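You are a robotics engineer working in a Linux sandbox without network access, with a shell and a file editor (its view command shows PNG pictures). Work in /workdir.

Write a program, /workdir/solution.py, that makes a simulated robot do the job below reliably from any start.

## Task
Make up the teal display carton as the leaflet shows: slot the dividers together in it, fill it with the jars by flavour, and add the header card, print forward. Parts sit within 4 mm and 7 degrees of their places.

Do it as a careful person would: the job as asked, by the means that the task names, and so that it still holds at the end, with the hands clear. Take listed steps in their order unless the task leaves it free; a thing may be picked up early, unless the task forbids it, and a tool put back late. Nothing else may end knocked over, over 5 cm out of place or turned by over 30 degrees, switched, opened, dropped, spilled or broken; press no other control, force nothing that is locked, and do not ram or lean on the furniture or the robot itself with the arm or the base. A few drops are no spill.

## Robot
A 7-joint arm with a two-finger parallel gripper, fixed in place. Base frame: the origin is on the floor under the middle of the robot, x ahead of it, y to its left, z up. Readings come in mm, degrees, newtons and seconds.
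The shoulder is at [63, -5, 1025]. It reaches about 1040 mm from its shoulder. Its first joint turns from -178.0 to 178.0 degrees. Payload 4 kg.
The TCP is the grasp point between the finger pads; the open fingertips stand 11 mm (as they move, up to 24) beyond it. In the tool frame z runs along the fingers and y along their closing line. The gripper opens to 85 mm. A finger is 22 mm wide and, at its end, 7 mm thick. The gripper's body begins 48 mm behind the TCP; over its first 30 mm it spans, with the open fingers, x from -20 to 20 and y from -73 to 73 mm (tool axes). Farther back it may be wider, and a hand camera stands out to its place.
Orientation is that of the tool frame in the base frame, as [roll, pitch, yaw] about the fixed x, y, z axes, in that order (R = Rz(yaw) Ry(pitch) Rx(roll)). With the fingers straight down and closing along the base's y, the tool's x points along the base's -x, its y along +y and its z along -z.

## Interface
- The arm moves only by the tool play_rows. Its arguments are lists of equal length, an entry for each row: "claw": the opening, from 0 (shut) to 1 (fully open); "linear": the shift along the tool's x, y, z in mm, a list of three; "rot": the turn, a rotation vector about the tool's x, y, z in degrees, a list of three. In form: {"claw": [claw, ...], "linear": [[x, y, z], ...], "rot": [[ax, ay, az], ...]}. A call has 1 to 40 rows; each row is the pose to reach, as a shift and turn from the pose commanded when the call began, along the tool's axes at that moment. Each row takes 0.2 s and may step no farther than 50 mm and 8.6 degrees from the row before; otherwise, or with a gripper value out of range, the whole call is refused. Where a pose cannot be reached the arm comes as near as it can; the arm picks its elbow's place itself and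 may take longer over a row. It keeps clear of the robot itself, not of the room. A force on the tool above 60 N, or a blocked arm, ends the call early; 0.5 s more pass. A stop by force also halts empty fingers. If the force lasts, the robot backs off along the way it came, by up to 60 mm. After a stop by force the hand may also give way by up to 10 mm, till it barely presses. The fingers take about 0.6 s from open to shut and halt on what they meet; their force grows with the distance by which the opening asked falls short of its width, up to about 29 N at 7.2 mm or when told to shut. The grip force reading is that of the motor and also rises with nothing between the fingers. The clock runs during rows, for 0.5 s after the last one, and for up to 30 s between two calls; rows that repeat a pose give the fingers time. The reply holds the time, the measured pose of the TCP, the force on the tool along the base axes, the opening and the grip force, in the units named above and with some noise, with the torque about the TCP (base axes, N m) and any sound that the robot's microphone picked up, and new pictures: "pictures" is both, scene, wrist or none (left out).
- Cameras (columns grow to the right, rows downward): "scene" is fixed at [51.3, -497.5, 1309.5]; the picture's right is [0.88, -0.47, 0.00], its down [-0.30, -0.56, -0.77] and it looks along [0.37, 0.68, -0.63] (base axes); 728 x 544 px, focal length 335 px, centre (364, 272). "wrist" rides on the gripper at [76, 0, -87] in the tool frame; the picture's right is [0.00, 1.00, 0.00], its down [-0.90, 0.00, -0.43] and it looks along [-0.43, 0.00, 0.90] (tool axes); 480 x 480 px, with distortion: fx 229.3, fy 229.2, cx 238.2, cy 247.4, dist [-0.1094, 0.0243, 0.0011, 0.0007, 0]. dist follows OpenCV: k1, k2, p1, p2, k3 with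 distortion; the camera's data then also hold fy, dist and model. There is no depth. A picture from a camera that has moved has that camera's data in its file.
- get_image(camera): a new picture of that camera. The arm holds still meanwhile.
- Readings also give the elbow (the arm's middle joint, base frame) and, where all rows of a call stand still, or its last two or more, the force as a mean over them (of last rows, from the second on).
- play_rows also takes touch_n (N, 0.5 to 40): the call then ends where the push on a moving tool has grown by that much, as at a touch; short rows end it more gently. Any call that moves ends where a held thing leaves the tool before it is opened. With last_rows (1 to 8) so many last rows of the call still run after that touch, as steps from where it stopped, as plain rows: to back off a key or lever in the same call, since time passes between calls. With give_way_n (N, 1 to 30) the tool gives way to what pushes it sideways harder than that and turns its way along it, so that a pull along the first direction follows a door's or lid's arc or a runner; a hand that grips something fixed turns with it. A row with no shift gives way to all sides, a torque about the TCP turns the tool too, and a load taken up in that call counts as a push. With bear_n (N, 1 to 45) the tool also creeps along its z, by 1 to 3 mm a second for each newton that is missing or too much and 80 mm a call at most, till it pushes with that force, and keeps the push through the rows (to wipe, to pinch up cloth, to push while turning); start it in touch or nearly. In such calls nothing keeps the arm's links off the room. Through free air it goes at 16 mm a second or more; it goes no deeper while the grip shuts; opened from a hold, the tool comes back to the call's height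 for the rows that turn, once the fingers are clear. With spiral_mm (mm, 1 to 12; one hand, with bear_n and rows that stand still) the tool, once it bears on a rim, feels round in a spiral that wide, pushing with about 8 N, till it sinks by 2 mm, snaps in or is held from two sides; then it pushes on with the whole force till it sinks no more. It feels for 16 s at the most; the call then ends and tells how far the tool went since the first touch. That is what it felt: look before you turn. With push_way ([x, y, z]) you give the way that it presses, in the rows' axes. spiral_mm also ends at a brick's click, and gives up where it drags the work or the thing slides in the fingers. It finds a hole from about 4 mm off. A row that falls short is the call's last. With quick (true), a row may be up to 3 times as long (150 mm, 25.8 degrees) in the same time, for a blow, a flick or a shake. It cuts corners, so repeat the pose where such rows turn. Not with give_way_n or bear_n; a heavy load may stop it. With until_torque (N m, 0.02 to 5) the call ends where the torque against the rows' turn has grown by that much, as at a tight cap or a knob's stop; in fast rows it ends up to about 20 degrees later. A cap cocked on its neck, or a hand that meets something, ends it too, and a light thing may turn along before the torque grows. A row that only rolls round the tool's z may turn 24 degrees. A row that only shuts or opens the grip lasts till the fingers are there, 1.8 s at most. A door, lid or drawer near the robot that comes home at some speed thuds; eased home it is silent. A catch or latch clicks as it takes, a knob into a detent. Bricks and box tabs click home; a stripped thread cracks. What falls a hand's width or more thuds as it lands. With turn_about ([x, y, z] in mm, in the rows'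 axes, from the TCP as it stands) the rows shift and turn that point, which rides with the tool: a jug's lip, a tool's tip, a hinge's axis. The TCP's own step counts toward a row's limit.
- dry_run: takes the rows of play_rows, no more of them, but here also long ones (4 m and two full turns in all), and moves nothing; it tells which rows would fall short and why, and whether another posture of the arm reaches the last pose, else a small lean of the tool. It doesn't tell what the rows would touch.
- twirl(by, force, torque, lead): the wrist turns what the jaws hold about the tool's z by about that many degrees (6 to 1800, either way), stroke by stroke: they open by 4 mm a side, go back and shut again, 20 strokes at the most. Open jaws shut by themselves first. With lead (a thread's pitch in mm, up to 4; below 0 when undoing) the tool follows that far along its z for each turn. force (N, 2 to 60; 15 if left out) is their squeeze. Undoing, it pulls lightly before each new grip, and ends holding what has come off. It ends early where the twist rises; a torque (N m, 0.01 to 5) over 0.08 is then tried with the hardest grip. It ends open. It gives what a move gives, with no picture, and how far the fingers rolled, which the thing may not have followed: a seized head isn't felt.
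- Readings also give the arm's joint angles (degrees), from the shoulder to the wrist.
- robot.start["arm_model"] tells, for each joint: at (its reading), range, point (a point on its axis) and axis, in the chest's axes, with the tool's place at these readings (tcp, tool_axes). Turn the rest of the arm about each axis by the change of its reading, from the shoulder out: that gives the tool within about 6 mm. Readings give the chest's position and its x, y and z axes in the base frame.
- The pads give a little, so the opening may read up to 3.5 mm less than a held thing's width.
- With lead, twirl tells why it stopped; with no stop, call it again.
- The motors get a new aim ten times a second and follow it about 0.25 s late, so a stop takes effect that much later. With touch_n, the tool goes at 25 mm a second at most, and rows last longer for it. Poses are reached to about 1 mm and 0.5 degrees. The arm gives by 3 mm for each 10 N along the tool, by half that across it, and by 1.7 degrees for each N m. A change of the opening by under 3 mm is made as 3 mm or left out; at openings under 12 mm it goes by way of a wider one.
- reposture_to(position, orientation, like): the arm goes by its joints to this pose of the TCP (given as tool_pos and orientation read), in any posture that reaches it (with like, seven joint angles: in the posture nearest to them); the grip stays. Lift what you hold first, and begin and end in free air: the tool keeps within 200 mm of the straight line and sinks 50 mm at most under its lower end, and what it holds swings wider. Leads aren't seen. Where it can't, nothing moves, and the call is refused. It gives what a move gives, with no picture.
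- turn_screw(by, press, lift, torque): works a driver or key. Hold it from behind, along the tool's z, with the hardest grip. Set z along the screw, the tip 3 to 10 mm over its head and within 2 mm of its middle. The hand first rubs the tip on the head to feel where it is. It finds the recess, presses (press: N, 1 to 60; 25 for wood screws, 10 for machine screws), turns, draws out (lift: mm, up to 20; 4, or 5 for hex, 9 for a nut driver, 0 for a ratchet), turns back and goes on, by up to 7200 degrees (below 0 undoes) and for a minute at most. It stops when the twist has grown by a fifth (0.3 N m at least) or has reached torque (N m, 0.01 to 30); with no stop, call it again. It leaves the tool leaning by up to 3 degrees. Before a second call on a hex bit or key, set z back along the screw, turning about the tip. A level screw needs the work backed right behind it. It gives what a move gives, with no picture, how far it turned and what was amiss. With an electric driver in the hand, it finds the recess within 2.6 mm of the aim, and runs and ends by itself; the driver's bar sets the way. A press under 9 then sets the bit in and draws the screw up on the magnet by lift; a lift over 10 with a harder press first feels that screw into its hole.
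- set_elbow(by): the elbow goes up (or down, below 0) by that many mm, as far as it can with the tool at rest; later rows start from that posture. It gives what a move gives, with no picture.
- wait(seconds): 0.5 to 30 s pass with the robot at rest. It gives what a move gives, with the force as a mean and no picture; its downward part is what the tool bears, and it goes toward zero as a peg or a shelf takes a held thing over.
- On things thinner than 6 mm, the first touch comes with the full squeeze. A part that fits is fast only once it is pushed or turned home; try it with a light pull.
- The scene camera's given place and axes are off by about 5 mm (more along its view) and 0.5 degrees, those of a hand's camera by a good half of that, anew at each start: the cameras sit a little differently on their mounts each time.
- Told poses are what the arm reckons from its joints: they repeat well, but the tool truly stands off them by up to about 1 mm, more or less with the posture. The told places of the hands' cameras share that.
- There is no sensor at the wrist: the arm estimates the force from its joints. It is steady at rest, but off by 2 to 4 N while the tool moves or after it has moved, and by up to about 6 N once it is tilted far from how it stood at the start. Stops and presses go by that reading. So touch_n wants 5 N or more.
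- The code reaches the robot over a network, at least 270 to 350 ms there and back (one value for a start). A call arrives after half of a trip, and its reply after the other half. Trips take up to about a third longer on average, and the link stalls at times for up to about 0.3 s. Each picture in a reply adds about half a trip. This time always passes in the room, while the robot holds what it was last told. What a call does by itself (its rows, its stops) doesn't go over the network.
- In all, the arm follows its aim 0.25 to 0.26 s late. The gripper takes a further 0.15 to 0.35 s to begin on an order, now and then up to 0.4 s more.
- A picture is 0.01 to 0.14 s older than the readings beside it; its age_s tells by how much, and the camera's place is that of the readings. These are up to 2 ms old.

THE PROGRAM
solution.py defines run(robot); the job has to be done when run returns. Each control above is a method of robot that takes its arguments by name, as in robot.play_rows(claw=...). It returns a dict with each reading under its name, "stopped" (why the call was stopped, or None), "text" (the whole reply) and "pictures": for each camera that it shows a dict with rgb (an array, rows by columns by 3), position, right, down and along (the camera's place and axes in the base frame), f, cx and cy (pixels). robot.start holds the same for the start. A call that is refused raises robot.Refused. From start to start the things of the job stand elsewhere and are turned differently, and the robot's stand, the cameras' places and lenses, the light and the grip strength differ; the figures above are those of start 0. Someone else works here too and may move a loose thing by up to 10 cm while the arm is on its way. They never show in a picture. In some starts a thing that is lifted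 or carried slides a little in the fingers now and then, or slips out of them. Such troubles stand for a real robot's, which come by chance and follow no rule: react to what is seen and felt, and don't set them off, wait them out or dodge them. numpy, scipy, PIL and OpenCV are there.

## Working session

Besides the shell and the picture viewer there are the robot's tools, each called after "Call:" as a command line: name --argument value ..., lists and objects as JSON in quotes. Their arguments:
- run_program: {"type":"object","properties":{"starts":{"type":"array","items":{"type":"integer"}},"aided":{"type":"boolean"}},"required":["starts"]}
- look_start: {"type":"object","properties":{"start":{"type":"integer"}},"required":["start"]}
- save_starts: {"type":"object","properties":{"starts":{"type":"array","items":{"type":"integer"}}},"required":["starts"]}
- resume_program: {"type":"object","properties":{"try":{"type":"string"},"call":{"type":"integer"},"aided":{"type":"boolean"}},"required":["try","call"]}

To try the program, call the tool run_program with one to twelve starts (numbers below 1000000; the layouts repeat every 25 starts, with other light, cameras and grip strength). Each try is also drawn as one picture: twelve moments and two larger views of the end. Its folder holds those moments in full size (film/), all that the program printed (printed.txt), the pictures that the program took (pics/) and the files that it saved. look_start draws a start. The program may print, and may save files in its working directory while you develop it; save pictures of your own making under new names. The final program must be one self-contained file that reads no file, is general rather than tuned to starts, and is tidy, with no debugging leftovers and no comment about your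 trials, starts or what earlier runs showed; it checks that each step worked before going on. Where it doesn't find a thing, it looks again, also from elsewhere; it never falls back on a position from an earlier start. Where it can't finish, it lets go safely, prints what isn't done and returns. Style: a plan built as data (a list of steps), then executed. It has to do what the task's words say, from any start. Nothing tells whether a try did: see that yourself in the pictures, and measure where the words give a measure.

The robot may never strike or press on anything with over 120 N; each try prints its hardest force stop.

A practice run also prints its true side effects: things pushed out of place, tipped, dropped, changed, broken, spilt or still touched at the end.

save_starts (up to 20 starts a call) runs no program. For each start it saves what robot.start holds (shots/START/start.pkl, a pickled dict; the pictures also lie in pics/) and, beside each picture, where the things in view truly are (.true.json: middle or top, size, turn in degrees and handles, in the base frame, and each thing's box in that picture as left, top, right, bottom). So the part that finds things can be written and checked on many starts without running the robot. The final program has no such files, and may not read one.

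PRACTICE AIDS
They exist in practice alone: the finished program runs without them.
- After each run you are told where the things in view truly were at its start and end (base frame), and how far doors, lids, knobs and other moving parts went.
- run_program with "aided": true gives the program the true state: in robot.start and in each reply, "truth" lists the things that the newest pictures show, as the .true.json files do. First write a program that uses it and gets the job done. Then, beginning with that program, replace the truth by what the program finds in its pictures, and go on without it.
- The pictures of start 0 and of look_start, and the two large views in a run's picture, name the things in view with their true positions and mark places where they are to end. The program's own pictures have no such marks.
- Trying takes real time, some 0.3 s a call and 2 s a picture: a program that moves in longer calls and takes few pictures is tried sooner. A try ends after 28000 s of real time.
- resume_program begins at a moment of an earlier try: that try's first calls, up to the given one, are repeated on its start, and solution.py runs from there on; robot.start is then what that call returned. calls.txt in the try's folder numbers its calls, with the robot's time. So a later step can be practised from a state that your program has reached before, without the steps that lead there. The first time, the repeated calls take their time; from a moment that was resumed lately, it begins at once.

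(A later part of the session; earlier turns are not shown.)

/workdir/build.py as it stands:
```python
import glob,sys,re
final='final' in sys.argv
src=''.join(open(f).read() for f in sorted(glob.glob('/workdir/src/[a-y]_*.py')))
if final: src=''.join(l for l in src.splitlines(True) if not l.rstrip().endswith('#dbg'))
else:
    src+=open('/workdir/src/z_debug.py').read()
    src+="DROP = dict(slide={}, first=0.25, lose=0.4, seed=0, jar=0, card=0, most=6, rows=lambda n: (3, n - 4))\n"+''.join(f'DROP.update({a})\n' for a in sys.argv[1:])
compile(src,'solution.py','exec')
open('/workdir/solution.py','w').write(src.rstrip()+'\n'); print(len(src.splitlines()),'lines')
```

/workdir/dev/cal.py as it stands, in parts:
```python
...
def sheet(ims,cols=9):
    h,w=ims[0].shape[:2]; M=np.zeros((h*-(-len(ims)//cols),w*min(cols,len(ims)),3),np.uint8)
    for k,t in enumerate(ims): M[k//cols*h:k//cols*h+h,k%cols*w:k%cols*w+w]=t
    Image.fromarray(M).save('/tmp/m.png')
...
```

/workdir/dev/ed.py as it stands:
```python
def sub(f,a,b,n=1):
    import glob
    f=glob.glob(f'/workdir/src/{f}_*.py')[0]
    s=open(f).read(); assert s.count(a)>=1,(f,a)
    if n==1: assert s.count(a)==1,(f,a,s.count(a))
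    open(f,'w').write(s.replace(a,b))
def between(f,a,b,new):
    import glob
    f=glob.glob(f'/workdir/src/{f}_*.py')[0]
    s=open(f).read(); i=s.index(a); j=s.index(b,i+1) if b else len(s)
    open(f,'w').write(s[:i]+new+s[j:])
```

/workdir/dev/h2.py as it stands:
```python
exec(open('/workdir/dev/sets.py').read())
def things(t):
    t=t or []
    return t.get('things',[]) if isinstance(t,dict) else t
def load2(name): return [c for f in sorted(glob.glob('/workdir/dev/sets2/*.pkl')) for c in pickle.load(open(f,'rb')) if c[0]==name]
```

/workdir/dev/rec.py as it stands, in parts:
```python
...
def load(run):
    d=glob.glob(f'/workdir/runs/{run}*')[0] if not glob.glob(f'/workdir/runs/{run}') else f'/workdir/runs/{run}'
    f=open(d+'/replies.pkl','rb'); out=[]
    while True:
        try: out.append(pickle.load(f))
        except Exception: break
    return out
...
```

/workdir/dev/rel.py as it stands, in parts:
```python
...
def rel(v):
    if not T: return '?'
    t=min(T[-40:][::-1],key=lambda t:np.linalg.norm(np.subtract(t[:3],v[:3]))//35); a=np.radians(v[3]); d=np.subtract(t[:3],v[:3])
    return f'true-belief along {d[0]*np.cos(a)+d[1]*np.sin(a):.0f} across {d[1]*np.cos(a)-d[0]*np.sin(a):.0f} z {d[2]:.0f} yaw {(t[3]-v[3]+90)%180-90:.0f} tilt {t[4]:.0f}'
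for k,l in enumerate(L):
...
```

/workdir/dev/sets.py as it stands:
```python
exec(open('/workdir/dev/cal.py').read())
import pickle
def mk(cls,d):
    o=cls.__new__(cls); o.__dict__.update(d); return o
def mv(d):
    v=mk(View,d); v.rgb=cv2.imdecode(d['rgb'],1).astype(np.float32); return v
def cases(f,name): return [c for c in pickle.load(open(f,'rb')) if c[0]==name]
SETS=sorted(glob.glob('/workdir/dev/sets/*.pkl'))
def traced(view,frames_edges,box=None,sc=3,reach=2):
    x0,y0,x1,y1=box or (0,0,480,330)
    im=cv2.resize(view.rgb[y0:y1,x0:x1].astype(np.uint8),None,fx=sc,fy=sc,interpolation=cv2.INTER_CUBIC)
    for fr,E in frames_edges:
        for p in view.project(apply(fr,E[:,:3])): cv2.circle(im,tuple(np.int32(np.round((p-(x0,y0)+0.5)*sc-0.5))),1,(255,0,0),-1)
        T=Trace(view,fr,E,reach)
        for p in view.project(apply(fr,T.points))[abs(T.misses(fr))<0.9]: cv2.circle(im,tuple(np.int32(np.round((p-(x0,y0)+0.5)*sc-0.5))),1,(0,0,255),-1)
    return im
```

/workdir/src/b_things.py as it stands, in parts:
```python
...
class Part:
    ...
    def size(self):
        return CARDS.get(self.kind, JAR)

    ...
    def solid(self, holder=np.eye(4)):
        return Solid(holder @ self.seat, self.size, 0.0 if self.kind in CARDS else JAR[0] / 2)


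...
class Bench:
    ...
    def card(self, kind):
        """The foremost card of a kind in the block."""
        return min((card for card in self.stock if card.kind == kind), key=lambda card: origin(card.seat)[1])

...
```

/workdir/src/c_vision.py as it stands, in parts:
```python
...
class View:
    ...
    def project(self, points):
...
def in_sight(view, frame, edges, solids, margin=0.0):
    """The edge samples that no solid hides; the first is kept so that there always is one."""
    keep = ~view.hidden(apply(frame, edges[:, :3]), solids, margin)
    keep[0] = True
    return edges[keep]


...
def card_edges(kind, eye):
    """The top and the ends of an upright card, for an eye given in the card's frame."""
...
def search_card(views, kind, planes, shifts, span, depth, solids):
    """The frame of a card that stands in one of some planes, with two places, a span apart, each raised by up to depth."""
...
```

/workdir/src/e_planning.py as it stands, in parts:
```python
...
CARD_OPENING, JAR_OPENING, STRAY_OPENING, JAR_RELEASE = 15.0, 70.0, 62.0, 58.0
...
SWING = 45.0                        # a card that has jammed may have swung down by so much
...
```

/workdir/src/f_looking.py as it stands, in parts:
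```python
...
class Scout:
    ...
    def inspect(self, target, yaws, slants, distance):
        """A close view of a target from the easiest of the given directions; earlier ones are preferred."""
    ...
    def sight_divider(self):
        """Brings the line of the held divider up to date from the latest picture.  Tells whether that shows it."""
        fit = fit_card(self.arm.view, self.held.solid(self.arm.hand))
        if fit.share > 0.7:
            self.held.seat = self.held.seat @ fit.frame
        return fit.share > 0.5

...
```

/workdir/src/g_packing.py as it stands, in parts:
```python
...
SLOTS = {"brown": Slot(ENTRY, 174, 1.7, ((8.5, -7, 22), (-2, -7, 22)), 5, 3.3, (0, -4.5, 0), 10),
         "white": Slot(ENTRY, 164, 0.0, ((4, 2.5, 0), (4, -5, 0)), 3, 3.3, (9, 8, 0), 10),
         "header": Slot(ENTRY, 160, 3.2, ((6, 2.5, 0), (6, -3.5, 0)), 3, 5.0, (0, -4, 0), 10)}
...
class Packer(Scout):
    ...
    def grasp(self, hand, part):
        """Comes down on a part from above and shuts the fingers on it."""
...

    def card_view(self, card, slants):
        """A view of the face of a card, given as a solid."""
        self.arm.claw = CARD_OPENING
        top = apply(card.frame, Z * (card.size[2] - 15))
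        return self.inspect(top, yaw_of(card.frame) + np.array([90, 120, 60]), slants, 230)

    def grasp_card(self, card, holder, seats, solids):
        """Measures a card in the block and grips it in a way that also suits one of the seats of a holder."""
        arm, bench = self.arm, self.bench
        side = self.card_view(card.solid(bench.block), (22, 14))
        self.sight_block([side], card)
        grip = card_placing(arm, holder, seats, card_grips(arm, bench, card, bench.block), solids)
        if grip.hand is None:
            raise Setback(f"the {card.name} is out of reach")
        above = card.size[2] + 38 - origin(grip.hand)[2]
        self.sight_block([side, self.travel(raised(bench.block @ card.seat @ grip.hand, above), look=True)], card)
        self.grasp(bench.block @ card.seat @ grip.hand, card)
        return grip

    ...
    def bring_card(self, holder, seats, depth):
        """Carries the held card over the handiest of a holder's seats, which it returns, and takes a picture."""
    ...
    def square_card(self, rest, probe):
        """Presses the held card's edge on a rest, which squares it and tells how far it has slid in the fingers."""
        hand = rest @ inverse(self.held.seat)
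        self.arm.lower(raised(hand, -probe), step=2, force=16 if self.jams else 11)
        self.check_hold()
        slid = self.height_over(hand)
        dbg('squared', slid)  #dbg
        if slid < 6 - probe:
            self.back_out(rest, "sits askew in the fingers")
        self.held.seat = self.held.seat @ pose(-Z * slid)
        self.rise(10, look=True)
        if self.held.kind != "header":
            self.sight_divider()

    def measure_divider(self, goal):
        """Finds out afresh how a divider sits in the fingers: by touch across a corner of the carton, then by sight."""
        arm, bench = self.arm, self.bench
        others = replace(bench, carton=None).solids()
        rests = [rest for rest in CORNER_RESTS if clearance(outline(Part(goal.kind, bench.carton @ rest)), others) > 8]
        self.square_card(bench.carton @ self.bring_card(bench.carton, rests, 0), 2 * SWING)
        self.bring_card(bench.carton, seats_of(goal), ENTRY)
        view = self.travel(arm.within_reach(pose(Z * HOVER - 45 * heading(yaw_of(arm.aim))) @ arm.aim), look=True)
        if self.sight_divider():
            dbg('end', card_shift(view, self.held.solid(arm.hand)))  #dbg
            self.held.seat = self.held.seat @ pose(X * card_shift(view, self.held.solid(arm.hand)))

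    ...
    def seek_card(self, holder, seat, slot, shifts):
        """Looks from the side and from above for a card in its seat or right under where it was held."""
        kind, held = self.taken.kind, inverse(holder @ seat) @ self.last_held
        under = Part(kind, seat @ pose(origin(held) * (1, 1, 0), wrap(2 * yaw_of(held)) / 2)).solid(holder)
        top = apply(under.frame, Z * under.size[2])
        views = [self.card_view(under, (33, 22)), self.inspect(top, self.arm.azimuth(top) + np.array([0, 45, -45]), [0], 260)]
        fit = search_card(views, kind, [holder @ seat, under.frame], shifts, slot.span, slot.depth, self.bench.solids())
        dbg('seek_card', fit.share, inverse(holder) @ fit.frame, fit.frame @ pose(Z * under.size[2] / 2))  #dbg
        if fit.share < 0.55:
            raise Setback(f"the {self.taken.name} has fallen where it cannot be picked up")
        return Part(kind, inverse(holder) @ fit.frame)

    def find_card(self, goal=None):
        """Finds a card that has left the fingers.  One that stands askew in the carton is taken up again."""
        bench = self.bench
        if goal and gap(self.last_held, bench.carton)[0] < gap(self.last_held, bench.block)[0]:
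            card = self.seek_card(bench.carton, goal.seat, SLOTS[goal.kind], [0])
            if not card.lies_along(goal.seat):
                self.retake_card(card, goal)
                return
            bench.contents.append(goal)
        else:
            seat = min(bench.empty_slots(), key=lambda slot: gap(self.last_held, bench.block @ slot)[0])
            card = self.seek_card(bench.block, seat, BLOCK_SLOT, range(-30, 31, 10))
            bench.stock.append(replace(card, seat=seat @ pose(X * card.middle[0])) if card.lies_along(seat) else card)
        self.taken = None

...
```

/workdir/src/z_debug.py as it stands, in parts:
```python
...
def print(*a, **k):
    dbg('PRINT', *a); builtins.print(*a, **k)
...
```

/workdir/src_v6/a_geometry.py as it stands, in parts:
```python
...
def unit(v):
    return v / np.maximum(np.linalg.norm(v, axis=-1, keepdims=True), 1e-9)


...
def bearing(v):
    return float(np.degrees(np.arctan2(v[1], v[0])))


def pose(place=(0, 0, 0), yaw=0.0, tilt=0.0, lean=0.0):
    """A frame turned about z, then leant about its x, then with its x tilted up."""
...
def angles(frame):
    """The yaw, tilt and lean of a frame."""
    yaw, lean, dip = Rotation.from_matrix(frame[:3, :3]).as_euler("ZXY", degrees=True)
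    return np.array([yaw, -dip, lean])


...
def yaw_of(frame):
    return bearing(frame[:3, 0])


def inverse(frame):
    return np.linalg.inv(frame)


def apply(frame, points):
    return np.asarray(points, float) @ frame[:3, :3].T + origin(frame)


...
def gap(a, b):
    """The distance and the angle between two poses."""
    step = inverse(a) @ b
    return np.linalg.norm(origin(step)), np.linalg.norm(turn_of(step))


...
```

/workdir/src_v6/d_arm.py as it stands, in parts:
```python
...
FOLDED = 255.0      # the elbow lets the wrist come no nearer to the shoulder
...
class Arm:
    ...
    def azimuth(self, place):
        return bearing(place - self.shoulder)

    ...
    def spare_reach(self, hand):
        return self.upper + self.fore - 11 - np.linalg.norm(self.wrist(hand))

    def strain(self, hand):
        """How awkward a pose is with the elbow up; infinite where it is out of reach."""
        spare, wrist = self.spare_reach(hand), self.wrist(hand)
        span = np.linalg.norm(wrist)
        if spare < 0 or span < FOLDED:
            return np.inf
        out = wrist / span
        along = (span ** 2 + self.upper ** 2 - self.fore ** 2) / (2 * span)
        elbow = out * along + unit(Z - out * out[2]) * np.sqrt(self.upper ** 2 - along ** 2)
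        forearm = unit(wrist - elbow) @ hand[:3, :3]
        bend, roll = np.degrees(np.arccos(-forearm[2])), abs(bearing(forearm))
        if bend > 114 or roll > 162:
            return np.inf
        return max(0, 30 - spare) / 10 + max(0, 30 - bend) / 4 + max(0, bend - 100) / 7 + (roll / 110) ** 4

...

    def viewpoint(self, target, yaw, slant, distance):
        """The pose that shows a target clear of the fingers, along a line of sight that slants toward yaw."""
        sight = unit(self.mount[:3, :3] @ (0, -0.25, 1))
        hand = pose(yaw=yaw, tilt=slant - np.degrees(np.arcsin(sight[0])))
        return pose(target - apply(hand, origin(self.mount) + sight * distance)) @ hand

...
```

```bash
cd /workdir && sed -i "s/true-belief //" dev/rel.py && for s in 3 4 8 9; do echo == $s; python3 dev/rel.py 040_start$s 60 | grep -v "^HELD along -\?[01] across -\?[01] z -\?[01] .*short [a-z]* -\?[01]\.[0-9]*\( | grasp.*\)\?$" | sed 's/ | grasp [a-z]* card [0-9.]*/ G/g'; done; grep -A22 -m1 INJECT runs/040_start6/log.txt | grep -v TRUE | cut -c1-150 | tail -3; grep "^  #4[0-5]" -A1 runs/040_start6/log.txt | cut -c1-200
```

```text
== 3
INJECT ('brown', 0) second 55 180 | fed 7.10 | slot_in short brown 45.80 | wedged 0.90 0.69 8.43
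!: the brown card did not go in
HELD along 3 across 1 z 23 yaw -0 tilt 17 | squared -18.20
HELD along -2 across 1 z 6 yaw 0 tilt 7 | end -0.75
HELD along -1 across 1 z 6 yaw -0 tilt 6 | squared -10.20
!: the brown card sits askew in the fingers
HELD along 2 across 2 z -17 yaw -1 tilt 7 | squared -51.50
HELD along -3 across 1 z 0 yaw 0 tilt 1 | end -1.50
HELD along -2 across 0 z -0 yaw 0 tilt 1 | squared -0.90 | fed -0.90 | along 0.31 | fed -0.70 | slot_in short brown 0.60 G
HELD along 2 across -0 z 1 yaw -0 tilt 0 | squared -0.25 | fed -0.80
INJECT ('header', 3) first 54 75 | fed 7.30 | slot_in short header 18.40
!: the header card did not go in
HELD along 9 across -0 z 25 yaw 0 tilt 7 | squared -21.60 | fed 0.40 | along -0.08 | fed -0.90 | slot_in short header 0.40
seek_card 0.98 <0.3 -81.5 7.5|0.3 0.1 2.5> along 1 across -1 z -1 yaw 0 tilt 2 G
HELD along 1 across -0 z -0 yaw 0 tilt 0 | squared -0.03 | fed 0.00 | along -2.16 | fed 0.60
INJECT ('header', 13) second 42 180
!: the header card has slipped out of the fingers
seek_card 0.98 <0.8 86.2 5.5|0.1 -0.1 -0.4> along 1 across -1 z -2 yaw -0 tilt 1
PRINT The display is made up.
== 4
INJECT ('header', 3) first 35 75 | fed 8.10 | slot_in short header 20.50
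!: the header card did not go in
HELD along 6 across -1 z 25 yaw -0 tilt 6 | squared -23.20 | fed 0.20 | along -0.04 | fed 8.40 | slot_in short header 12.20
!: the header card did not go in
HELD along 11 across 1 z -31 yaw 1 tilt 0 | squared -48.90 | fed 9.20 | slot_in short header 20.70
!: the header card did not go in
HELD along 5 across -1 z 33 yaw 0 tilt 7 | squared -45.70 | fed 0.80 | along 0.25 | fed 1.50 | slot_in short header 1.20
seek_card 0.90 <17.6 -41.3 6.8|-0.2 -0.5 -1.1> along -1 across 0 z -0 yaw 1 tilt 1 G
!: the guava jar is not where it was G
HELD along -0 across 0 z 1 yaw 0 tilt 0 | squared -0.67 | fed 0.70 | along -2.52 | fed 0.10
INJECT ('header', 13) second 59 180 lose
!: the header card has slipped out of the fingers
seek_card 0.80 <0.2 86.1 25.2|0.3 5.7 0.3> along -0 across -0 z 10 yaw -0 tilt 6 G
HELD along 1 across 0 z 9 yaw 0 tilt 0 | squared -8.03 | fed 1.90 | along 0.03 | fed 0.00 | slot_in short header 0.40
seek_card 0.98 <2.6 -81.8 6.7|-0.3 0.1 0.7> along -1 across 1 z 0 yaw 0 tilt 1 G
PRINT The display is made up.
== 8
INJECT ('brown', 1) first 58 78 | fed 0.00 | along 2.62 | slot_in short brown 48.70 | wedged 0.94 0.58 6.35
!: the brown card did not go in
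HELD along -1 across -0 z 23 yaw 0 tilt 14 | squared -25.20
HELD along -6 across -1 z 0 yaw 0 tilt 1 | end -5.00
HELD along -1 across -0 z 0 yaw 0 tilt 0 | squared -0.18 | fed -1.00 | along -0.01 | fed -0.50
INJECT ('header', 3) second 76 180 | fed 10.60 | slot_in short header 13.20
!: the header card did not go in
HELD along 6 across 0 z 33 yaw 0 tilt 0 | squared -32.90 | fed -0.20 | along 0.03 | fed -2.30 | slot_in short header 0.80
seek_card 0.99 <9.9 -40.3 7.3|0.2 0.1 1.6> along -0 across 1 z -1 yaw 0 tilt 2 G
!: the guava jar is not where it was G
HELD along -2 across -0 z 0 yaw 0 tilt 0 | squared -0.36 | fed 1.00 | along -2.21 | fed 1.10
INJECT ('header', 13) second 88 180 lose
!: the header card has slipped out of the fingers
seek_card 0.91 <-0.3 86.4 4.4|-0.2 0.1 1.2> along -1 across 1 z 0 yaw -0 tilt 1
PRINT The display is made up.
== 9
INJECT ('brown', 0) second 13 180 lose
!: the brown card has slipped out of the fingers
seek_card 0.76 <8.7 24.0 32.4|0.2 16.8 -1.1> along 0 across -1 z -2 yaw -0 tilt 18 G
HELD along 0 across -1 z -2 yaw -0 tilt 1 | squared 1.52
HELD along -1 across -0 z 1 yaw 0 tilt 1 | end 1.50
HELD along -2 across -1 z 0 yaw -0 tilt 1 | squared 0.00 | fed -0.90 | along -0.04 | fed 0.40 | slot_in short brown 0.10 G
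HELD along -1 across -1 z 1 yaw 0 tilt 0 | squared -0.26 | fed 0.70 | along 0.06 | fed -1.30
INJECT ('header', 3) second 20 180 | fed 10.40 | slot_in short header 14.00
!: the header card did not go in
HELD along 8 across 0 z 32 yaw 0 tilt 1 | squared -31.90 | fed 1.10 | along 0.02 | fed -0.40 | slot_in short header -0.20
seek_card 0.95 <10.3 -40.1 7.1|0.3 0.7 0.5> along -1 across -1 z -1 yaw 0 tilt 1 G
HELD along -1 across -1 z 0 yaw 0 tilt 0 | squared -0.00 | fed 8.00 | slot_in short header 54.10
!: the header card did not go in
HELD along -2 across -0 z 45 yaw -0 tilt 1 | squared -44.91 | fed -0.50 | along 0.04 | fed -1.80
INJECT ('header', 13) second 17 180 lose
!: the header card has slipped out of the fingers
seek_card 0.86 <0.6 -81.4 8.2|-0.3 1.0 1.9> along -1 across -1 z -2 yaw -0 tilt 2 G
PRINT The display is made up.
      miss [-0.32 0.36 -0.46] [-0.28 -0.1 0.28]
note_block <779.1 4.5 739.8|-106.0 -0.0 0.0> 0 0.82 0.82
note_jars 9 o [ 423. -272.] 0.94 39+0 l [ 297. -220.] 0.94 60+0 l [513.  38.] 0.92 59+0 o [465. -26.] 0.92 40+0 g [ 437. -118.] 0.90 125+0 g [ 337. -1
  #40 play_ 5  t140 [527.1 -149.6 925.2] F [-0.6 0.7 -0.7] op 14.70 q [-9 62 16 39 -4 118 -164]  
      miss [-104.36 2.3 -101.45] [0.14 0.7 -0.09]
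  #41 play_ 5  t141 [526.8 -148.9 930.6] F [-0.2 1.5 -1.5] op 14.70 q [-10 61 14 39 -2 118 -164]  
      miss [-100.66 1.66 -97.49] [0.07 0.7 -0.16]
--
  #42 play_ 5  t142 [526 -148.9 935.2] F [-0.4 1.1 -1.3] op 14.70 q [-10 61 14 39 -2 118 -164]  
      miss [-95.7 1.31 -95.83] [-0.21 0.4 0.23]
  #43 play_ 5  t143 [525.7 -148.7 941.2] F [-1.3 1.5 -1.2] op 14.70 q [-9 60 16 40 -3 117 -163]  
      miss [-91.71 1.2 -91.34] [0.28 1.2 0.22]
--
  #44 play_ 5  t144 [524.8 -149.3 946.3] F [0 1.7 -1.8] op 14.70 q [-10 59 13 40 -1 118 -164]  
      miss [-82.18 0.93 -92.63] [0 0.1 -0]
  #45 play_ 5  t145 [524.8 -149.2 950.2] F [-0.6 1.5 -2.1] op 14.70 q [-10 58 14 41 -1 117 -164]  
      miss [-79.8 0.87 -89.54] [0.14 0.7 -0.09]
```

```bash
cd /workdir && grep "^  #\(3[6-9]\|4[6-9]\|50\)" runs/040_start6/log.txt | cut -c1-200; cd dev; python3 - <<'EOF'
import rec
R=rec.load('040_start6')
for n in (39,40,41): print(R[n][1]['linear'][-1],R[n][1]['rot'][-1],R[n][2]['orientation'],R[n][2]['text'][:420].replace('\n',' '))
print(R[0][2]['arm_model']['range'])
EOF
```

```text
  #36 play_ 7  t136 [529.9 -149.2 896.5] F [-0.7 3.2 -2.4] op 14.70 q [-10 66 16 37 -4 118 -164]  
  #37 play_ 7  t137 [528.5 -149.6 903.6] F [-0.7 1.6 -1.6] op 14.70 q [-10 64 16 38 -4 117 -164]  
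  #38 play_ 6  t138 [528.2 -149.1 912.6] F [0 0.4 -0.9] op 14.70 q [-9 63 16 39 -4 117 -164]  
  #39 play_ 5  t139 [528.4 -149.3 918.9] F [-0.1 0.3 -2.4] op 14.70 q [-9 63 16 38 -4 118 -164]  
  #46 play_ 5  t146 [525.4 -148.4 956.6] F [-0.7 0.8 -1.4] op 14.70 q [-9 58 17 41 -3 117 -163]  
  #47 play_ 5  t147 [525.7 -149.3 962.6] F [-1.2 1.5 -1.1] op 14.70 q [-9 57 17 41 -3 117 -163]  
  #48 play_ 5  t148 [524.7 -149.2 965.7] F [-2.2 1.8 -2.2] op 14.70 q [-10 57 14 41 -1 118 -164]  
  #49 play_ 5  t150 [524.8 -148.8 969.7] F [-2.3 1.4 -0.9] op 14.70 q [-10 56 14 40 -1 118 -164]  
  #50 play_ 10  t150 [523.7 -149.3 973] F [-1.9 1.5 -0.4] op 14.70 q [-10 56 14 41 -1 117 -164]  
[114.58326988419103, 1.6719391797549008, -109.35738332579808] [-0.13625545191978727, 0.5994474186504721, -0.08123856872046835] [-179.5, -39.3, 175.0] time: 138.7 tool_pos: [528.4, -149.3, 918.9] orientation: [-179.5, -39.3, 175.0] wrist_force: [-0.1, 0.3, -2.4] ft_torque: [-0.12, 0.41, -0.32] opening: 14.7 gripper_force: 0.1 joint angles: [-9.4, 63.0, 16.1, 38.1, -3.7, 118.0, -163.6] elbow: [430.1, -66.9, 1214.0] out of reach, approached as far as the arm can: row 1 (row 1: joint 6 at its end (1 is at the shoulder); short by 33.0 mm and 1.0 degrees) joints allow a
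[109.33086689842085, 1.8518618248527474, -105.51663359731424] [1.1204946288697786e-14, 4.073844452755233e-15, -4.865008642519526e-15] [-179.3, -38.6, 174.9] time: 139.8 tool_pos: [527.1, -149.6, 925.2] orientation: [-179.3, -38.6, 174.9] wrist_force: [-0.6, 0.7, -0.7] ft_torque: [0.0, 0.33, -0.13] opening: 14.7 gripper_force: 0.0 joint angles: [-9.3, 61.9, 16.2, 39.2, -3.6, 117.5, -163.5] elbow: [425.9, -66.1, 1222.0] out of reach, approached as far as the arm can: row 1 (row 1: joint 6 at its end (1 is at the shoulder); short by 32.0 mm and 0.0 degrees) joints allow a t
[103.11606380347547, 1.9011298592626105, -102.71978341360114] [-0.13713289423652664, 0.6991471823568556, -0.085095967670104] [-179.3, -38.6, 174.8] time: 140.9 tool_pos: [526.8, -148.9, 930.6] orientation: [-179.3, -38.6, 174.8] wrist_force: [-0.2, 1.5, -1.5] ft_torque: [-0.28, 0.29, -0.05] opening: 14.7 gripper_force: 0.1 joint angles: [-9.9, 61.4, 14.0, 38.9, -2.1, 117.9, -164.4] elbow: [424.0, -69.2, 1225.0] out of reach, approached as far as the arm can: row 1 (row 1: joint 6 at its end (1 is at the shoulder); short by 34.0 mm and 0.0 degrees) joints allow a
[[-175.0, 175.0], [-126.0, 126.0], [-175.0, 175.0], [2.0, 145.0], [-175.0, 175.0], [-117.0, 117.0], [-175.0, 175.0]]
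```

```bash
cd /workdir/dev && cat > e4.py <<'EOF'
from ed import *
between('d','    def strain(','    def viewpoint(','''    def wrist_angles(self, hand):
        """How far the wrist is bent and rolled at a pose within reach, with the elbow up."""
        wrist = self.wrist(hand)
        span, out = max(np.linalg.norm(wrist), FOLDED), unit(wrist)
        along = (span ** 2 + self.upper ** 2 - self.fore ** 2) / (2 * span)
        elbow = out * along + unit(Z - out * out[2]) * np.sqrt(self.upper ** 2 - along ** 2)
        forearm = unit(wrist - elbow) @ hand[:3, :3]
        return np.degrees(np.arccos(-forearm[2])), abs(bearing(forearm))

    def too_far(self, hand):
        return self.spare_reach(hand) < 0 or self.wrist_angles(hand)[0] > 114

    def strain(self, hand):
        """How awkward a pose is; infinite where it is out of reach."""
        if self.too_far(hand) or np.linalg.norm(self.wrist(hand)) < FOLDED:
            return np.inf
        spare, (bend, roll) = self.spare_reach(hand), self.wrist_angles(hand)
        if roll > 162:
            return np.inf
        return max(0, 30 - spare) / 10 + max(0, 30 - bend) / 4 + max(0, bend - 100) / 7 + (roll / 110) ** 4

    def within_reach(self, hand):
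        """The pose, drawn toward the robot as far as is needed to reach it."""
        while self.too_far(hand) and np.linalg.norm(self.wrist(hand)[:2]) > 300:
            hand = pose(-2 * unit(self.wrist(hand) * (1, 1, 0))) @ hand
        return hand

''')
between('g','    def card_view(','    def grasp_card(','''    def card_view(self, card, turns, slants):
        """A view of the upper part of a card, given as a solid."""
        self.arm.claw = CARD_OPENING
        return self.inspect(apply(card.frame, Z * (card.size[2] - 15)), yaw_of(card.frame) + np.array(turns), slants, 230)

''')
sub('g','card.solid(bench.block), (22, 14))','card.solid(bench.block), (90, 120, 60), (22, 14))')
sub('g','''        top = apply(under.frame, Z * under.size[2])
        views = [self.card_view(under, (33, 22)), self.inspect(top, self.arm.azimuth(top) + np.array([0, 45, -45]), [0], 260)]
''','''        views = [self.card_view(under, (90, 120, 60, -90, -120, -60), slants) for slants in ((33, 22), (0,))]
''')
sub('g','''        self.square_card(bench.carton @ self.bring_card(bench.carton, rests, 0), 2 * SWING)
''','''        rest = bench.carton @ self.bring_card(bench.carton, rests, 0)
        for _ in range(4):
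            if abs(self.square_card(rest, 2 * SWING)) < 1:
                break
''')
sub('g','''            self.sight_divider()

''','''            self.sight_divider()
        return slid

''')
sub('g','which squares it and tells how far it has slid in the fingers.','which squares it in the fingers.  Returns how far it has slid up.')
EOF
python3 e4.py && cd .. && python3 build.py "slide=dict(brown=0.9,white=0.8,header=0.7),first=0.3,seed=5"
```

```text
2040 lines
```

Call:
run_program --starts '[6,10,12,13,21]' --aided true

```text
start 6: the program ran to its end; ended at 1173 s after 262 calls; force stops 0; side effects: none; picture: runs/041_start6/film.png
truly, at the start (base frame, mm): display carton middle [607.0, -184.0, 767.0], turned 56.0 degrees; brown divider strip middle [700.0, 26.0, 771.0], turned -107.0 degrees; white divider strip middle [779.0, 3.0, 771.0], turned -107.0 degrees; brown divider strip middle [740.0, 14.0, 771.0], turned -107.0 degrees; white divider strip middle [818.0, -9.0, 771.0], turned -107.0 degrees; header card middle [856.0, -20.0, 821.0], turned -107.0 degrees; orange trial jar middle [707.0, 184.0, 782.0], turned 41.0 degrees; orange trial jar middle [466.0, -27.0, 782.0], turned -58.0 degrees; orange trial jar middle [422.0, -274.0, 782.0], turned 173.0 degrees; lemon trial jar middle [514.0, 38.0, 782.0], turned -142.0 degrees; lemon trial jar middle [295.0, -220.0, 782.0], turned 66.0 degrees; lemon trial jar middle [504.0, -349.0, 782.0], turned -147.0 degrees; guava trial jar middle [592.0, 104.0, 782.0], turned 103.0 degrees; guava trial jar middle [437.0, -119.0, 782.0], turned -57.0 degrees; guava trial jar middle [336.0, -153.0, 782.0], turned -35.0 degrees; slotted block middle [782.0, 2.0, 751.0],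 turned -107.0 degrees
truly, at the end (base frame, mm): display carton middle [611.0, -182.0, 767.0], turned 57.0 degrees; brown divider strip middle [589.0, -169.0, 769.0], turned -123.0 degrees; white divider strip middle [598.0, -209.0, 769.0], turned 147.0 degrees; brown divider strip middle [638.0, -200.0, 769.0], turned -123.0 degrees; white divider strip middle [629.0, -161.0, 769.0], turned 147.0 degrees; header card middle [538.0, -134.0, 819.0], turned 57.0 degrees; orange trial jar middle [535.0, -202.0, 786.0], turned 3.0 degrees; orange trial jar middle [630.0, -263.0, 786.0], turned -143.0 degrees; orange trial jar middle [583.0, -232.0, 786.0], turned -116.0 degrees; lemon trial jar middle [610.0, -186.0, 786.0], turned -79.0 degrees; lemon trial jar middle [663.0, -215.0, 786.0], turned -152.0 degrees; lemon trial jar middle [566.0, -153.0, 786.0], turned -86.0 degrees; guava trial jar middle [598.0, -106.0, 786.0], turned 112.0 degrees; guava trial jar middle [646.0, -136.0, 786.0], turned -94.0 degrees; guava trial jar middle [692.0, -168.0, 786.0], turned -83.0 degrees; drink mix display leaflet middle [859.0, -259.0, 873.0], turned -138.0 degrees
Could not slot in the back brown divider: the brown card did not go in
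Could not slot in the front brown divider: the brown card did not go in
Could not set the header aside to make room for the hand: the header card did not go in
The display is made up.

start 10: the program ran to its end; ended at 546 s after 132 calls; force stops 0; side effects: none; picture: runs/041_start10/film.png
truly, at the start (base frame, mm): display carton middle [604.0, -209.0, 767.0], turned 142.0 degrees; brown divider strip middle [764.0, 81.0, 771.0], turned -160.0 degrees; white divider strip middle [791.0, 3.0, 771.0], turned -160.0 degrees; brown divider strip middle [777.0, 42.0, 771.0], turned -160.0 degrees; white divider strip middle [805.0, -35.0, 771.0], turned -160.0 degrees; header card middle [818.0, -72.0, 821.0], turned -160.0 degrees; orange trial jar middle [619.0, 161.0, 782.0], turned -122.0 degrees; orange trial jar middle [483.0, -50.0, 782.0], turned 53.0 degrees; orange trial jar middle [475.0, -348.0, 782.0], turned 113.0 degrees; lemon trial jar middle [517.0, 14.0, 782.0], turned -42.0 degrees; lemon trial jar middle [403.0, -242.0, 782.0], turned 179.0 degrees; lemon trial jar middle [579.0, -393.0, 782.0], turned 137.0 degrees; guava trial jar middle [575.0, 84.0, 782.0], turned -36.0 degrees; guava trial jar middle [409.0, -114.0, 782.0], turned -52.0 degrees; guava trial jar middle [323.0, -130.0, 782.0], turned 139.0 degrees
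truly, at the end (base frame, mm): display carton middle [617.0, -220.0, 767.0], turned 143.0 degrees; brown divider strip middle [602.0, -239.0, 769.0], turned 143.0 degrees; white divider strip middle [791.0, 3.0, 771.0], turned -160.0 degrees; brown divider strip middle [629.0, -204.0, 795.0], turned 141.0 degrees; white divider strip middle [805.0, -36.0, 771.0], turned -160.0 degrees; header card middle [818.0, -72.0, 821.0], turned -160.0 degrees; orange trial jar middle [619.0, 161.0, 782.0], turned -122.0 degrees; orange trial jar middle [483.0, -50.0, 782.0], turned 53.0 degrees; orange trial jar middle [475.0, -348.0, 782.0], turned 113.0 degrees; lemon trial jar middle [517.0, 14.0, 782.0], turned -42.0 degrees; lemon trial jar middle [403.0, -242.0, 782.0], turned 179.0 degrees; lemon trial jar middle [579.0, -393.0, 782.0], turned 137.0 degrees; guava trial jar middle [575.0, 84.0, 782.0], turned -36.0 degrees; guava trial jar middle [409.0, -114.0, 782.0], turned -52.0 degrees; guava trial jar middle [323.0, -130.0, 782.0], turned 139.0 degrees; slotted block middle [792.0, 0.0, 751.0], turned -160.0 degrees
Could not slot in the back brown divider: the brown card has slipped out of the fingers
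Could not slot in the back brown divider: the brown card has fallen where it cannot be picked up
Could not slot in the front brown divider: the brown card has slipped out of the fingers
Could not slot in the front brown divider: the brown card has fallen where it cannot be picked up
Could not slot in the front brown divider: the brown card has fallen where it cannot be picked up
Could not slot in the front brown divider: the brown card has fallen where it cannot be picked up
Could not slot in the front brown divider: the brown card has fallen where it cannot be picked up
Could not slot in the front brown divider: the brown card has fallen where it cannot be picked up
Could not slot in the front brown divider: the brown card has fallen where it cannot be picked up
Could not slot in the front brown divider: the brown card has fallen where it cannot be picked up
Could not slot in the front brown divider: the brown card has fallen where it cannot be picked up
Not done: slot in the front brown divider; bring the header within reach; slot in the left white divider; set the header aside to make room for the hand; slot in the right white divider; put the orange jar in the back row; put the lemon jar in the back row; put the guava jar in the back row; put the orange jar in the middle row; put the lemon jar in the middle row; put the guava jar in the middle row; put the orange jar in the front row; put the lemon jar in the front row; put the guava jar in the front row; check the jars; bring the header's slot within reach; add the header card, print forward; put the carton back; check the display

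start 12: the program ran to its end; ended at 1060 s after 261 calls; force stops 0; side effects: none; picture: runs/041_start12/film.png
truly, at the start (base frame, mm): display carton middle [607.0, -102.0, 767.0], turned -47.0 degrees; brown divider strip middle [715.0, 89.0, 771.0], turned -109.0 degrees; white divider strip middle [793.0, 63.0, 771.0], turned -109.0 degrees; brown divider strip middle [754.0, 76.0, 771.0], turned -109.0 degrees; white divider strip middle [832.0, 49.0, 771.0], turned -109.0 degrees; header card middle [869.0, 37.0, 821.0], turned -109.0 degrees; orange trial jar middle [695.0, 257.0, 782.0], turned 149.0 degrees; orange trial jar middle [498.0, 6.0, 782.0], turned -50.0 degrees; orange trial jar middle [507.0, -217.0, 782.0], turned 179.0 degrees; lemon trial jar middle [549.0, 65.0, 782.0], turned -52.0 degrees; lemon trial jar middle [416.0, -163.0, 782.0], turned -60.0 degrees; lemon trial jar middle [565.0, -387.0, 782.0], turned 155.0 degrees; guava trial jar middle [592.0, 133.0, 782.0], turned -62.0 degrees; guava trial jar middle [438.0, -58.0, 782.0], turned -83.0 degrees; guava trial jar middle [355.0, -108.0, 782.0], turned 76.0 degrees
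truly, at the end (base frame, mm): display carton middle [612.0, -97.0, 767.0], turned -46.0 degrees; brown divider strip middle [629.0, -80.0, 769.0], turned 134.0 degrees; white divider strip middle [589.0, -79.0, 769.0], turned -137.0 degrees; brown divider strip middle [588.0, -120.0, 769.0], turned 134.0 degrees; white divider strip middle [628.0, -121.0, 769.0], turned -136.0 degrees; header card middle [675.0, -37.0, 819.0], turned -46.0 degrees; orange trial jar middle [611.0, -19.0, 786.0], turned 128.0 degrees; orange trial jar middle [528.0, -97.0, 786.0], turned -99.0 degrees; orange trial jar middle [571.0, -58.0, 786.0], turned -99.0 degrees; lemon trial jar middle [610.0, -100.0, 786.0], turned -104.0 degrees; lemon trial jar middle [568.0, -139.0, 786.0], turned 29.0 degrees; lemon trial jar middle [650.0, -60.0, 786.0], turned -174.0 degrees; guava trial jar middle [688.0, -103.0, 786.0], turned -81.0 degrees; guava trial jar middle [649.0, -141.0, 786.0], turned -144.0 degrees; guava trial jar middle [608.0, -181.0, 786.0], turned -175.0 degrees; drink mix display leaflet middle [849.0, -254.0, 873.0], turned -137.0 degrees
Could not slot in the back brown divider: the brown card has slipped out of the fingers
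Could not slot in the front brown divider: the brown card has slipped out of the fingers
Could not slot in the left white divider: the white card has slipped out of the fingers
Could not put the orange jar in the front row: the orange jar is not where it was
Could not add the header card, print forward: the header card has slipped out of the fingers
The display is made up.

start 13: the program ran to its end; ended at 1168 s after 273 calls; force stops 0; side effects: none; picture: runs/041_start13/film.png
truly, at the start (base frame, mm): display carton middle [673.0, -154.0, 767.0], turned -135.0 degrees; brown divider strip middle [757.0, 122.0, 771.0], turned -159.0 degrees; white divider strip middle [787.0, 46.0, 771.0], turned -159.0 degrees; brown divider strip middle [772.0, 84.0, 771.0], turned -159.0 degrees; white divider strip middle [802.0, 8.0, 771.0], turned -159.0 degrees; header card middle [816.0, -29.0, 821.0], turned -159.0 degrees; orange trial jar middle [748.0, 240.0, 782.0], turned -135.0 degrees; orange trial jar middle [531.0, -25.0, 782.0], turned -56.0 degrees; orange trial jar middle [488.0, -273.0, 782.0], turned 171.0 degrees; lemon trial jar middle [574.0, 41.0, 782.0], turned 24.0 degrees; lemon trial jar middle [409.0, -195.0, 782.0], turned -77.0 degrees; lemon trial jar middle [596.0, -301.0, 782.0], turned -5.0 degrees; guava trial jar middle [626.0, 151.0, 782.0], turned -126.0 degrees; guava trial jar middle [460.0, -134.0, 782.0], turned -43.0 degrees; guava trial jar middle [353.0, -121.0, 782.0], turned -64.0 degrees
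truly, at the end (base frame, mm): display carton middle [679.0, -150.0, 767.0], turned -136.0 degrees; brown divider strip middle [695.0, -168.0, 769.0], turned -136.0 degrees; white divider strip middle [696.0, -128.0, 769.0], turned 134.0 degrees; brown divider strip middle [656.0, -127.0, 769.0], turned -136.0 degrees; white divider strip middle [655.0, -168.0, 769.0], turned 134.0 degrees; header card middle [739.0, -213.0, 819.0], turned -136.0 degrees; orange trial jar middle [757.0, -148.0, 786.0], turned -163.0 degrees; orange trial jar middle [677.0, -67.0, 786.0], turned -104.0 degrees; orange trial jar middle [718.0, -107.0, 786.0], turned 163.0 degrees; lemon trial jar middle [673.0, -148.0, 786.0], turned -7.0 degrees; lemon trial jar middle [636.0, -106.0, 786.0], turned -118.0 degrees; lemon trial jar middle [716.0, -189.0, 786.0], turned 31.0 degrees; guava trial jar middle [674.0, -228.0, 786.0], turned -139.0 degrees; guava trial jar middle [634.0, -187.0, 786.0], turned -84.0 degrees; guava trial jar middle [596.0, -146.0, 786.0], turned 45.0 degrees; drink mix display leaflet middle [812.0, -360.0, 873.0], turned -143.0 degrees
Could not slot in the back brown divider: the brown card has slipped out of the fingers
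Could not slot in the front brown divider: the brown card did not go in
Could not set the header aside to make room for the hand: the header card did not go in
Could not slot in the right white divider: the white card has slipped out of the fingers
The display is made up.

start 21: the program ran to its end; ended at 1106 s after 267 calls; force stops 0; side effects: none; picture: runs/041_start21/film.png
truly, at the start (base frame, mm): display carton middle [585.0, -176.0, 767.0], turned -138.0 degrees; brown divider strip middle [703.0, 105.0, 771.0], turned -149.0 degrees; white divider strip middle [744.0, 34.0, 771.0], turned -149.0 degrees; brown divider strip middle [724.0, 69.0, 771.0], turned -149.0 degrees; white divider strip middle [765.0, -1.0, 771.0], turned -149.0 degrees; header card middle [785.0, -35.0, 821.0], turned -149.0 degrees; orange trial jar middle [633.0, 175.0, 782.0], turned -57.0 degrees; orange trial jar middle [466.0, -27.0, 782.0], turned -159.0 degrees; orange trial jar middle [442.0, -281.0, 782.0], turned 102.0 degrees; lemon trial jar middle [543.0, 23.0, 782.0], turned -41.0 degrees; lemon trial jar middle [389.0, -187.0, 782.0], turned -68.0 degrees; lemon trial jar middle [503.0, -351.0, 782.0], turned 103.0 degrees; guava trial jar middle [509.0, 110.0, 782.0], turned 159.0 degrees; guava trial jar middle [423.0, -99.0, 782.0], turned -111.0 degrees; guava trial jar middle [280.0, -183.0, 782.0], turned 54.0 degrees; slotted block middle [746.0, 31.0, 751.0], turned -149.0 degrees
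truly, at the end (base frame, mm): display carton middle [591.0, -174.0, 767.0], turned -138.0 degrees; brown divider strip middle [606.0, -192.0, 769.0], turned -138.0 degrees; white divider strip middle [609.0, -152.0, 769.0], turned 132.0 degrees; brown divider strip middle [568.0, -149.0, 769.0], turned -138.0 degrees; white divider strip middle [566.0, -190.0, 769.0], turned 132.0 degrees; header card middle [647.0, -238.0, 819.0], turned -138.0 degrees; orange trial jar middle [668.0, -176.0, 786.0], turned -87.0 degrees; orange trial jar middle [593.0, -91.0, 786.0], turned 130.0 degrees; orange trial jar middle [630.0, -133.0, 786.0], turned 171.0 degrees; lemon trial jar middle [584.0, -171.0, 786.0], turned -5.0 degrees; lemon trial jar middle [551.0, -127.0, 786.0], turned -106.0 degrees; lemon trial jar middle [626.0, -213.0, 786.0], turned 148.0 degrees; guava trial jar middle [583.0, -251.0, 786.0], turned 103.0 degrees; guava trial jar middle [544.0, -208.0, 786.0], turned -24.0 degrees; guava trial jar middle [507.0, -166.0, 786.0], turned 1.0 degrees; drink mix display leaflet middle [814.0, -257.0, 873.0], turned -134.0 degrees
Could not slot in the back brown divider: the brown card has slipped out of the fingers
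Could not slot in the front brown divider: the brown card did not go in
Could not slot in the front brown divider: the brown card sits askew in the fingers
Could not slot in the left white divider: the white card has slipped out of the fingers
Could not slot in the right white divider: the white card has slipped out of the fingers
The display is made up.
```

```bash
cd /workdir && cp -r src src_v7 && cat > dev/rel.sh <<'EOF'
for d in /workdir/runs/$1; do echo == $(basename $d); python3 /workdir/dev/rel.py $(basename $d) ${2:-60} "${3:-INJECT}" | grep -v "^HELD along -\?[012] across -\?[012] z -\?[01] .*short [a-z]* -\?[01]\.[0-9]*\( | grasp.*\)\?$" | grep -v '^!' | sed 's/ | grasp [a-z]* card [0-9.]*/ G/g; s/ across / /; s/ z / /; s/ yaw / y/; s/ tilt / t/; s/HELD along/H/; s/slot_in short [a-z]*/short/; s/\(\.[0-9]\)[0-9] /\1 /g' | grep -v "^H -\?[012] -\?[012] -\?[01] y-\?0 t0 | squared -\?0"; done
EOF
sh dev/rel.sh '041_start10' 30;  sh dev/rel.sh '041_start21';  sh dev/rel.sh '041_start1[23]' | grep "seek\|end"; cd dev; (timeout 560 python3 h1.py sets2/040.pkl '040_*' &  timeout 560 python3 h1.py sets2/041.pkl '041_*'; wait) 2>&1 | tail -3
```

```text
== 041_start10
INJECT ('brown', 0) second 52 180 lose
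seek_card 0.4 <-1.8 24.4 28.9|-0.1 17.6 0.4> along 13 0 2 y-0 t18
seek_card 0.6 <0.5 24.6 23.1|-0.2 16.4 1.2> along 10 1 8 y-0 t18 G
H 12 -0 4 y-0 t0 | squared -3.3 | squared -0.10
H 12 -0 1 y0 t0 | end 11.75
seek_card 0.0 <4.1 -32.4 30.2|0.0 7.1 -0.3> 
seek_card 0.3 <2.0 -33.1 25.2|0.9 5.6 2.6> along 2 15 6 y-3 t90
seek_card 0.1 <-0.6 -32.3 47.6|0.9 -3.2 -0.7> 
seek_card 0.2 <3.2 -32.2 48.7|0.8 -3.4 -1.2> 
seek_card 0.3 <1.4 -33.0 24.7|1.0 5.6 2.4> along 3 15 6 y-3 t90
seek_card 0.1 <0.4 -32.6 49.8|0.5 -2.6 -0.1> 
seek_card 0.3 <1.3 -33.1 24.1|-0.4 3.2 2.6> along 2 15 7 y-2 t90
seek_card 0.1 <-0.0 -32.2 54.8|0.5 -2.9 -1.1> 
PRINT Not done: slot in the front brown divider; bring the header within reach; slot in th
== 041_start21
INJECT ('brown', 0) second 11 180 lose
seek_card 0.8 <8.5 24.7 31.3|0.4 16.4 1.1> along -0 0 -0 y-0 t18 G
H 0 -1 -0 y0 t2 | squared 0.50
H 0 0 1 y-0 t1 | end 1.50
INJECT ('brown', 1) first 45 78 | fed -2.4 | along 3.4 | short 49.4 | wedged 0.9 0.5 6.36
H -2 1 24 y0 t14 | squared -20.9 | squared -5.2 | squared 0.20
H -7 -1 0 y0 t1 | end -6.25
H -1 1 0 y0 t1 | squared -5.60
H -1 -8 -22 y-2 t1 | squared -45.6 | squared -0.10
H -1 0 1 y-0 t1 | end -0.25
INJECT ('white', 2) second 1 8
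seek_card 1.0 <-28.6 -3.2 5.2|89.9 -0.1 -0.1> along 1 0 -0 y-0 t0 G
seek_card 0.9 <-0.3 -82.6 6.6|-0.4 -0.1 -0.0> along -1 -0 0 y0 t0 G
INJECT ('white', 3) second 2 8
seek_card 1.0 <28.5 -4.3 5.4|90.4 0.5 -0.0> along 1 -0 -1 y-0 t1 G
PRINT The display is made up.
seek_card 0.7 <-8.8 18.2 30.2|2.8 -16.4 -0.0> along 1 0 0 y1 t18 G
H -0 -0 -0 y0 t2 | end -2.00
seek_card 0.6 <-8.3 -32.6 29.0|-1.3 -14.4 0.3> along 0 -0 1 y1 t18 G
H -0 -0 1 y-0 t2 | end -2.25
seek_card 1.0 <-28.5 -5.3 4.9|89.2 0.1 -0.1> along 0 -0 -1 y-0 t0 G
seek_card 1.0 <0.1 -41.2 6.8|-0.0 0.1 1.3> along -0 0 -0 y0 t1 G
seek_card 1.0 <1.2 82.9 4.4|-0.3 -0.1 -1.1> along 0 -0 -0 y0 t1
seek_card 0.7 <9.2 24.2 31.7|0.3 16.4 -0.6> along -0 -0 -1 y-0 t18 G
H -0 -1 0 y-0 t1 | end 0.75
H -4 0 0 y0 t1 | end -3.50
seek_card 0.9 <-2.6 -82.1 6.8|0.3 0.1 0.4> along -1 1 -0 y0 t0 G
seek_card 0.7 <29.2 -5.0 5.6|90.2 0.6 0.3> along 1 0 -1 y1 t1 G
  File "sol", line 1639, in measure_divider
TypeError: bad operand type for abs(): 'NoneType'
52
```

```bash
cd /workdir/dev && sed -i "s/        old(s,\*a,\*\*k); out.append(\(.*\))$/        r=old(s,*a,**k); out.append(\1); return r/" h1.py && grep -n "r=old" h1.py | cut -c1-60 && (timeout 560 python3 h1.py sets2/041.pkl '041_start1*' &  timeout 560 python3 h1.py sets2/041b.pkl '041_start[62]*'; wait) 2>&1 | tail -3; cat > h4.py <<'EOF'
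exec(open('/workdir/dev/h2.py').read())
import time
C=[c for c in load2('seek') if c[1]>='040']; ims=[]
for _,run,n,kind,V,planes,S,carton,t in C:
    V=[mv(v) for v in V]; S=[mk(Solid,s) for s in S]; inc=gap(planes[0],carton)[0]<120
    if not inc or kind=='header': continue
    t0=time.time(); f=search_card(V,kind,planes,(-9,0,9),SLOTS[kind].span,50,S); mid=apply(f.frame,Z*25)
    T=min((x for x in things(t) if kind in x['name']),key=lambda x:np.linalg.norm(x['centre']-mid),default=dict(centre=mid*0,tilt=-1))
    say(run,n,kind,f'{f.share:.2f}',angles(f.frame).round(1)[1:],((T['centre']-mid)@planes[0][:3,:3]).round(),T.get('tilt'),f'{time.time()-t0:.0f}s')
    if 5<T.get('tilt',0)<30 and len(ims)<8:
        for v in V:
            c=np.int32(v.project(mid)); x0,y0=np.clip(c-(110,75),0,None)
            ims.append(cv2.resize(traced(v,[(f.frame,in_sight(v,f.frame,card_edges(kind,apply(inverse(f.frame),v.eye)),S,2.0))],(x0,y0,x0+220,y0+150),2),(440,300)))
sheet(ims[:6],2)
EOF
python3 h4.py
```

```text
12:        r=old(s,*a,**k); out.append(('held',run,s.robot.n
32
47
040_start9 36 brown 0.77 [17.1 -1.6] [-0. -1. -1.] 18 12s
041_start10 37 brown 0.51 [17.1  0.2] [ 0.  0. -2.] 18 13s
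041_start10 44 brown 0.74 [16.5  1.1] [-1.  1.  5.] 18 13s
041_start10 82 brown 0.09 [6.4 0.3] [-2. 13. 21.] 90 10s
041_start10 89 brown 0.31 [5.6 2.6] [ 2. 15.  6.] 90 9s
041_start10 96 brown 0.18 [-3.2 -0.7] [  1.  12. -17.] 90 9s
041_start10 103 brown 0.20 [-3.4 -1.2] [ -3.  12. -18.] 90 9s
041_start10 110 brown 0.31 [5.6 2.4] [ 3. 15.  6.] 90 9s
041_start10 117 brown 0.15 [-2.6 -0.1] [  0.  12. -19.] 90 10s
041_start10 124 brown 0.32 [3.2 2.6] [ 2. 15.  7.] 90 9s
041_start10 131 brown 0.15 [-2.9 -1.1] [  0.  12. -24.] 90 11s
041_start12 34 brown 0.74 [-16.9   0. ] [1. 0. 0.] 18 14s
041_start12 79 brown 0.65 [-16.   -0.4] [ 1. -1.  3.] 18 13s
041_start12 129 white 1.00 [ 0.1 -0.1] [ 0. -0. -1.] 0 10s
041_start13 35 brown 0.77 [16.6 -0.8] [-1. -0. -1.] 18 11s
041_start13 174 white 0.72 [0.6 0.3] [ 1.  0. -1.] 1 10s
041_start21 37 brown 0.90 [16.8  1.3] [-1.  0. -0.] 18 11s
041_start21 128 white 1.00 [-0.1 -0.1] [ 1.  0. -0.] 0 10s
041_start21 169 white 1.00 [ 0.5 -0. ] [ 1.  0. -1.] 1 10s
```

View /tmp/m.png

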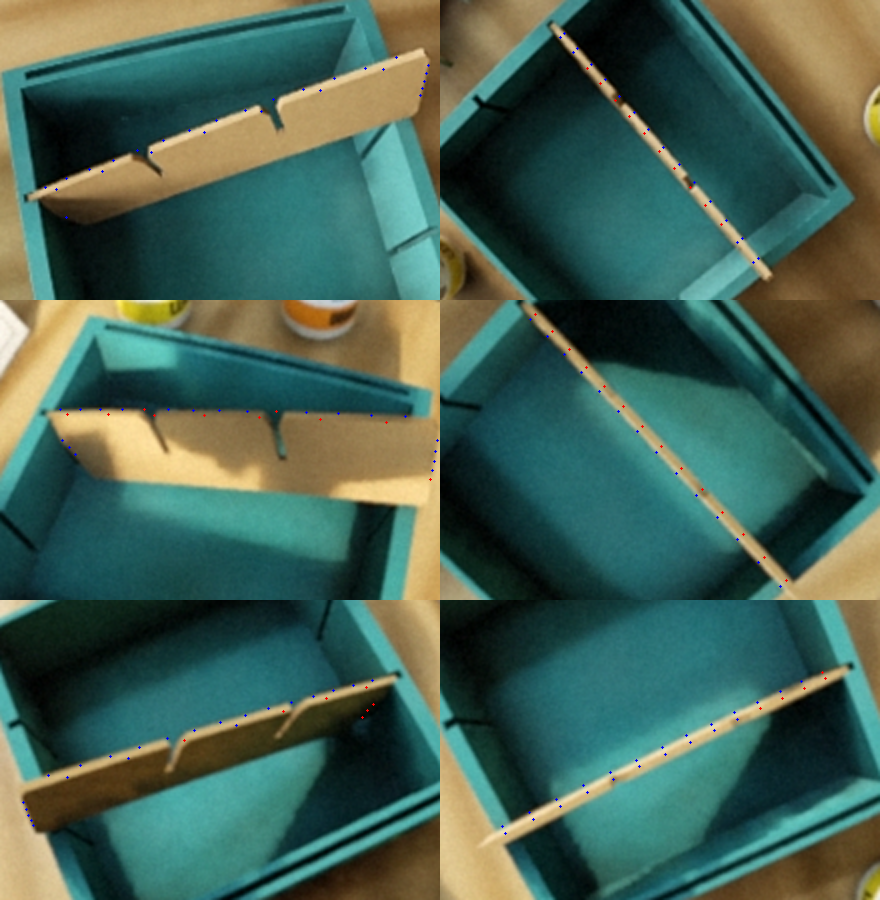

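```bash
cd /workdir/dev && python3 - <<'EOF'
from ed import *
sub('g','SLOTS[goal.kind], [0])','SLOTS[goal.kind], (-9, 0, 9))')
sub('g','fit.share < 0.55','fit.share < 0.5')
EOF
cd .. && python3 build.py
```

```text
2039 lines
```

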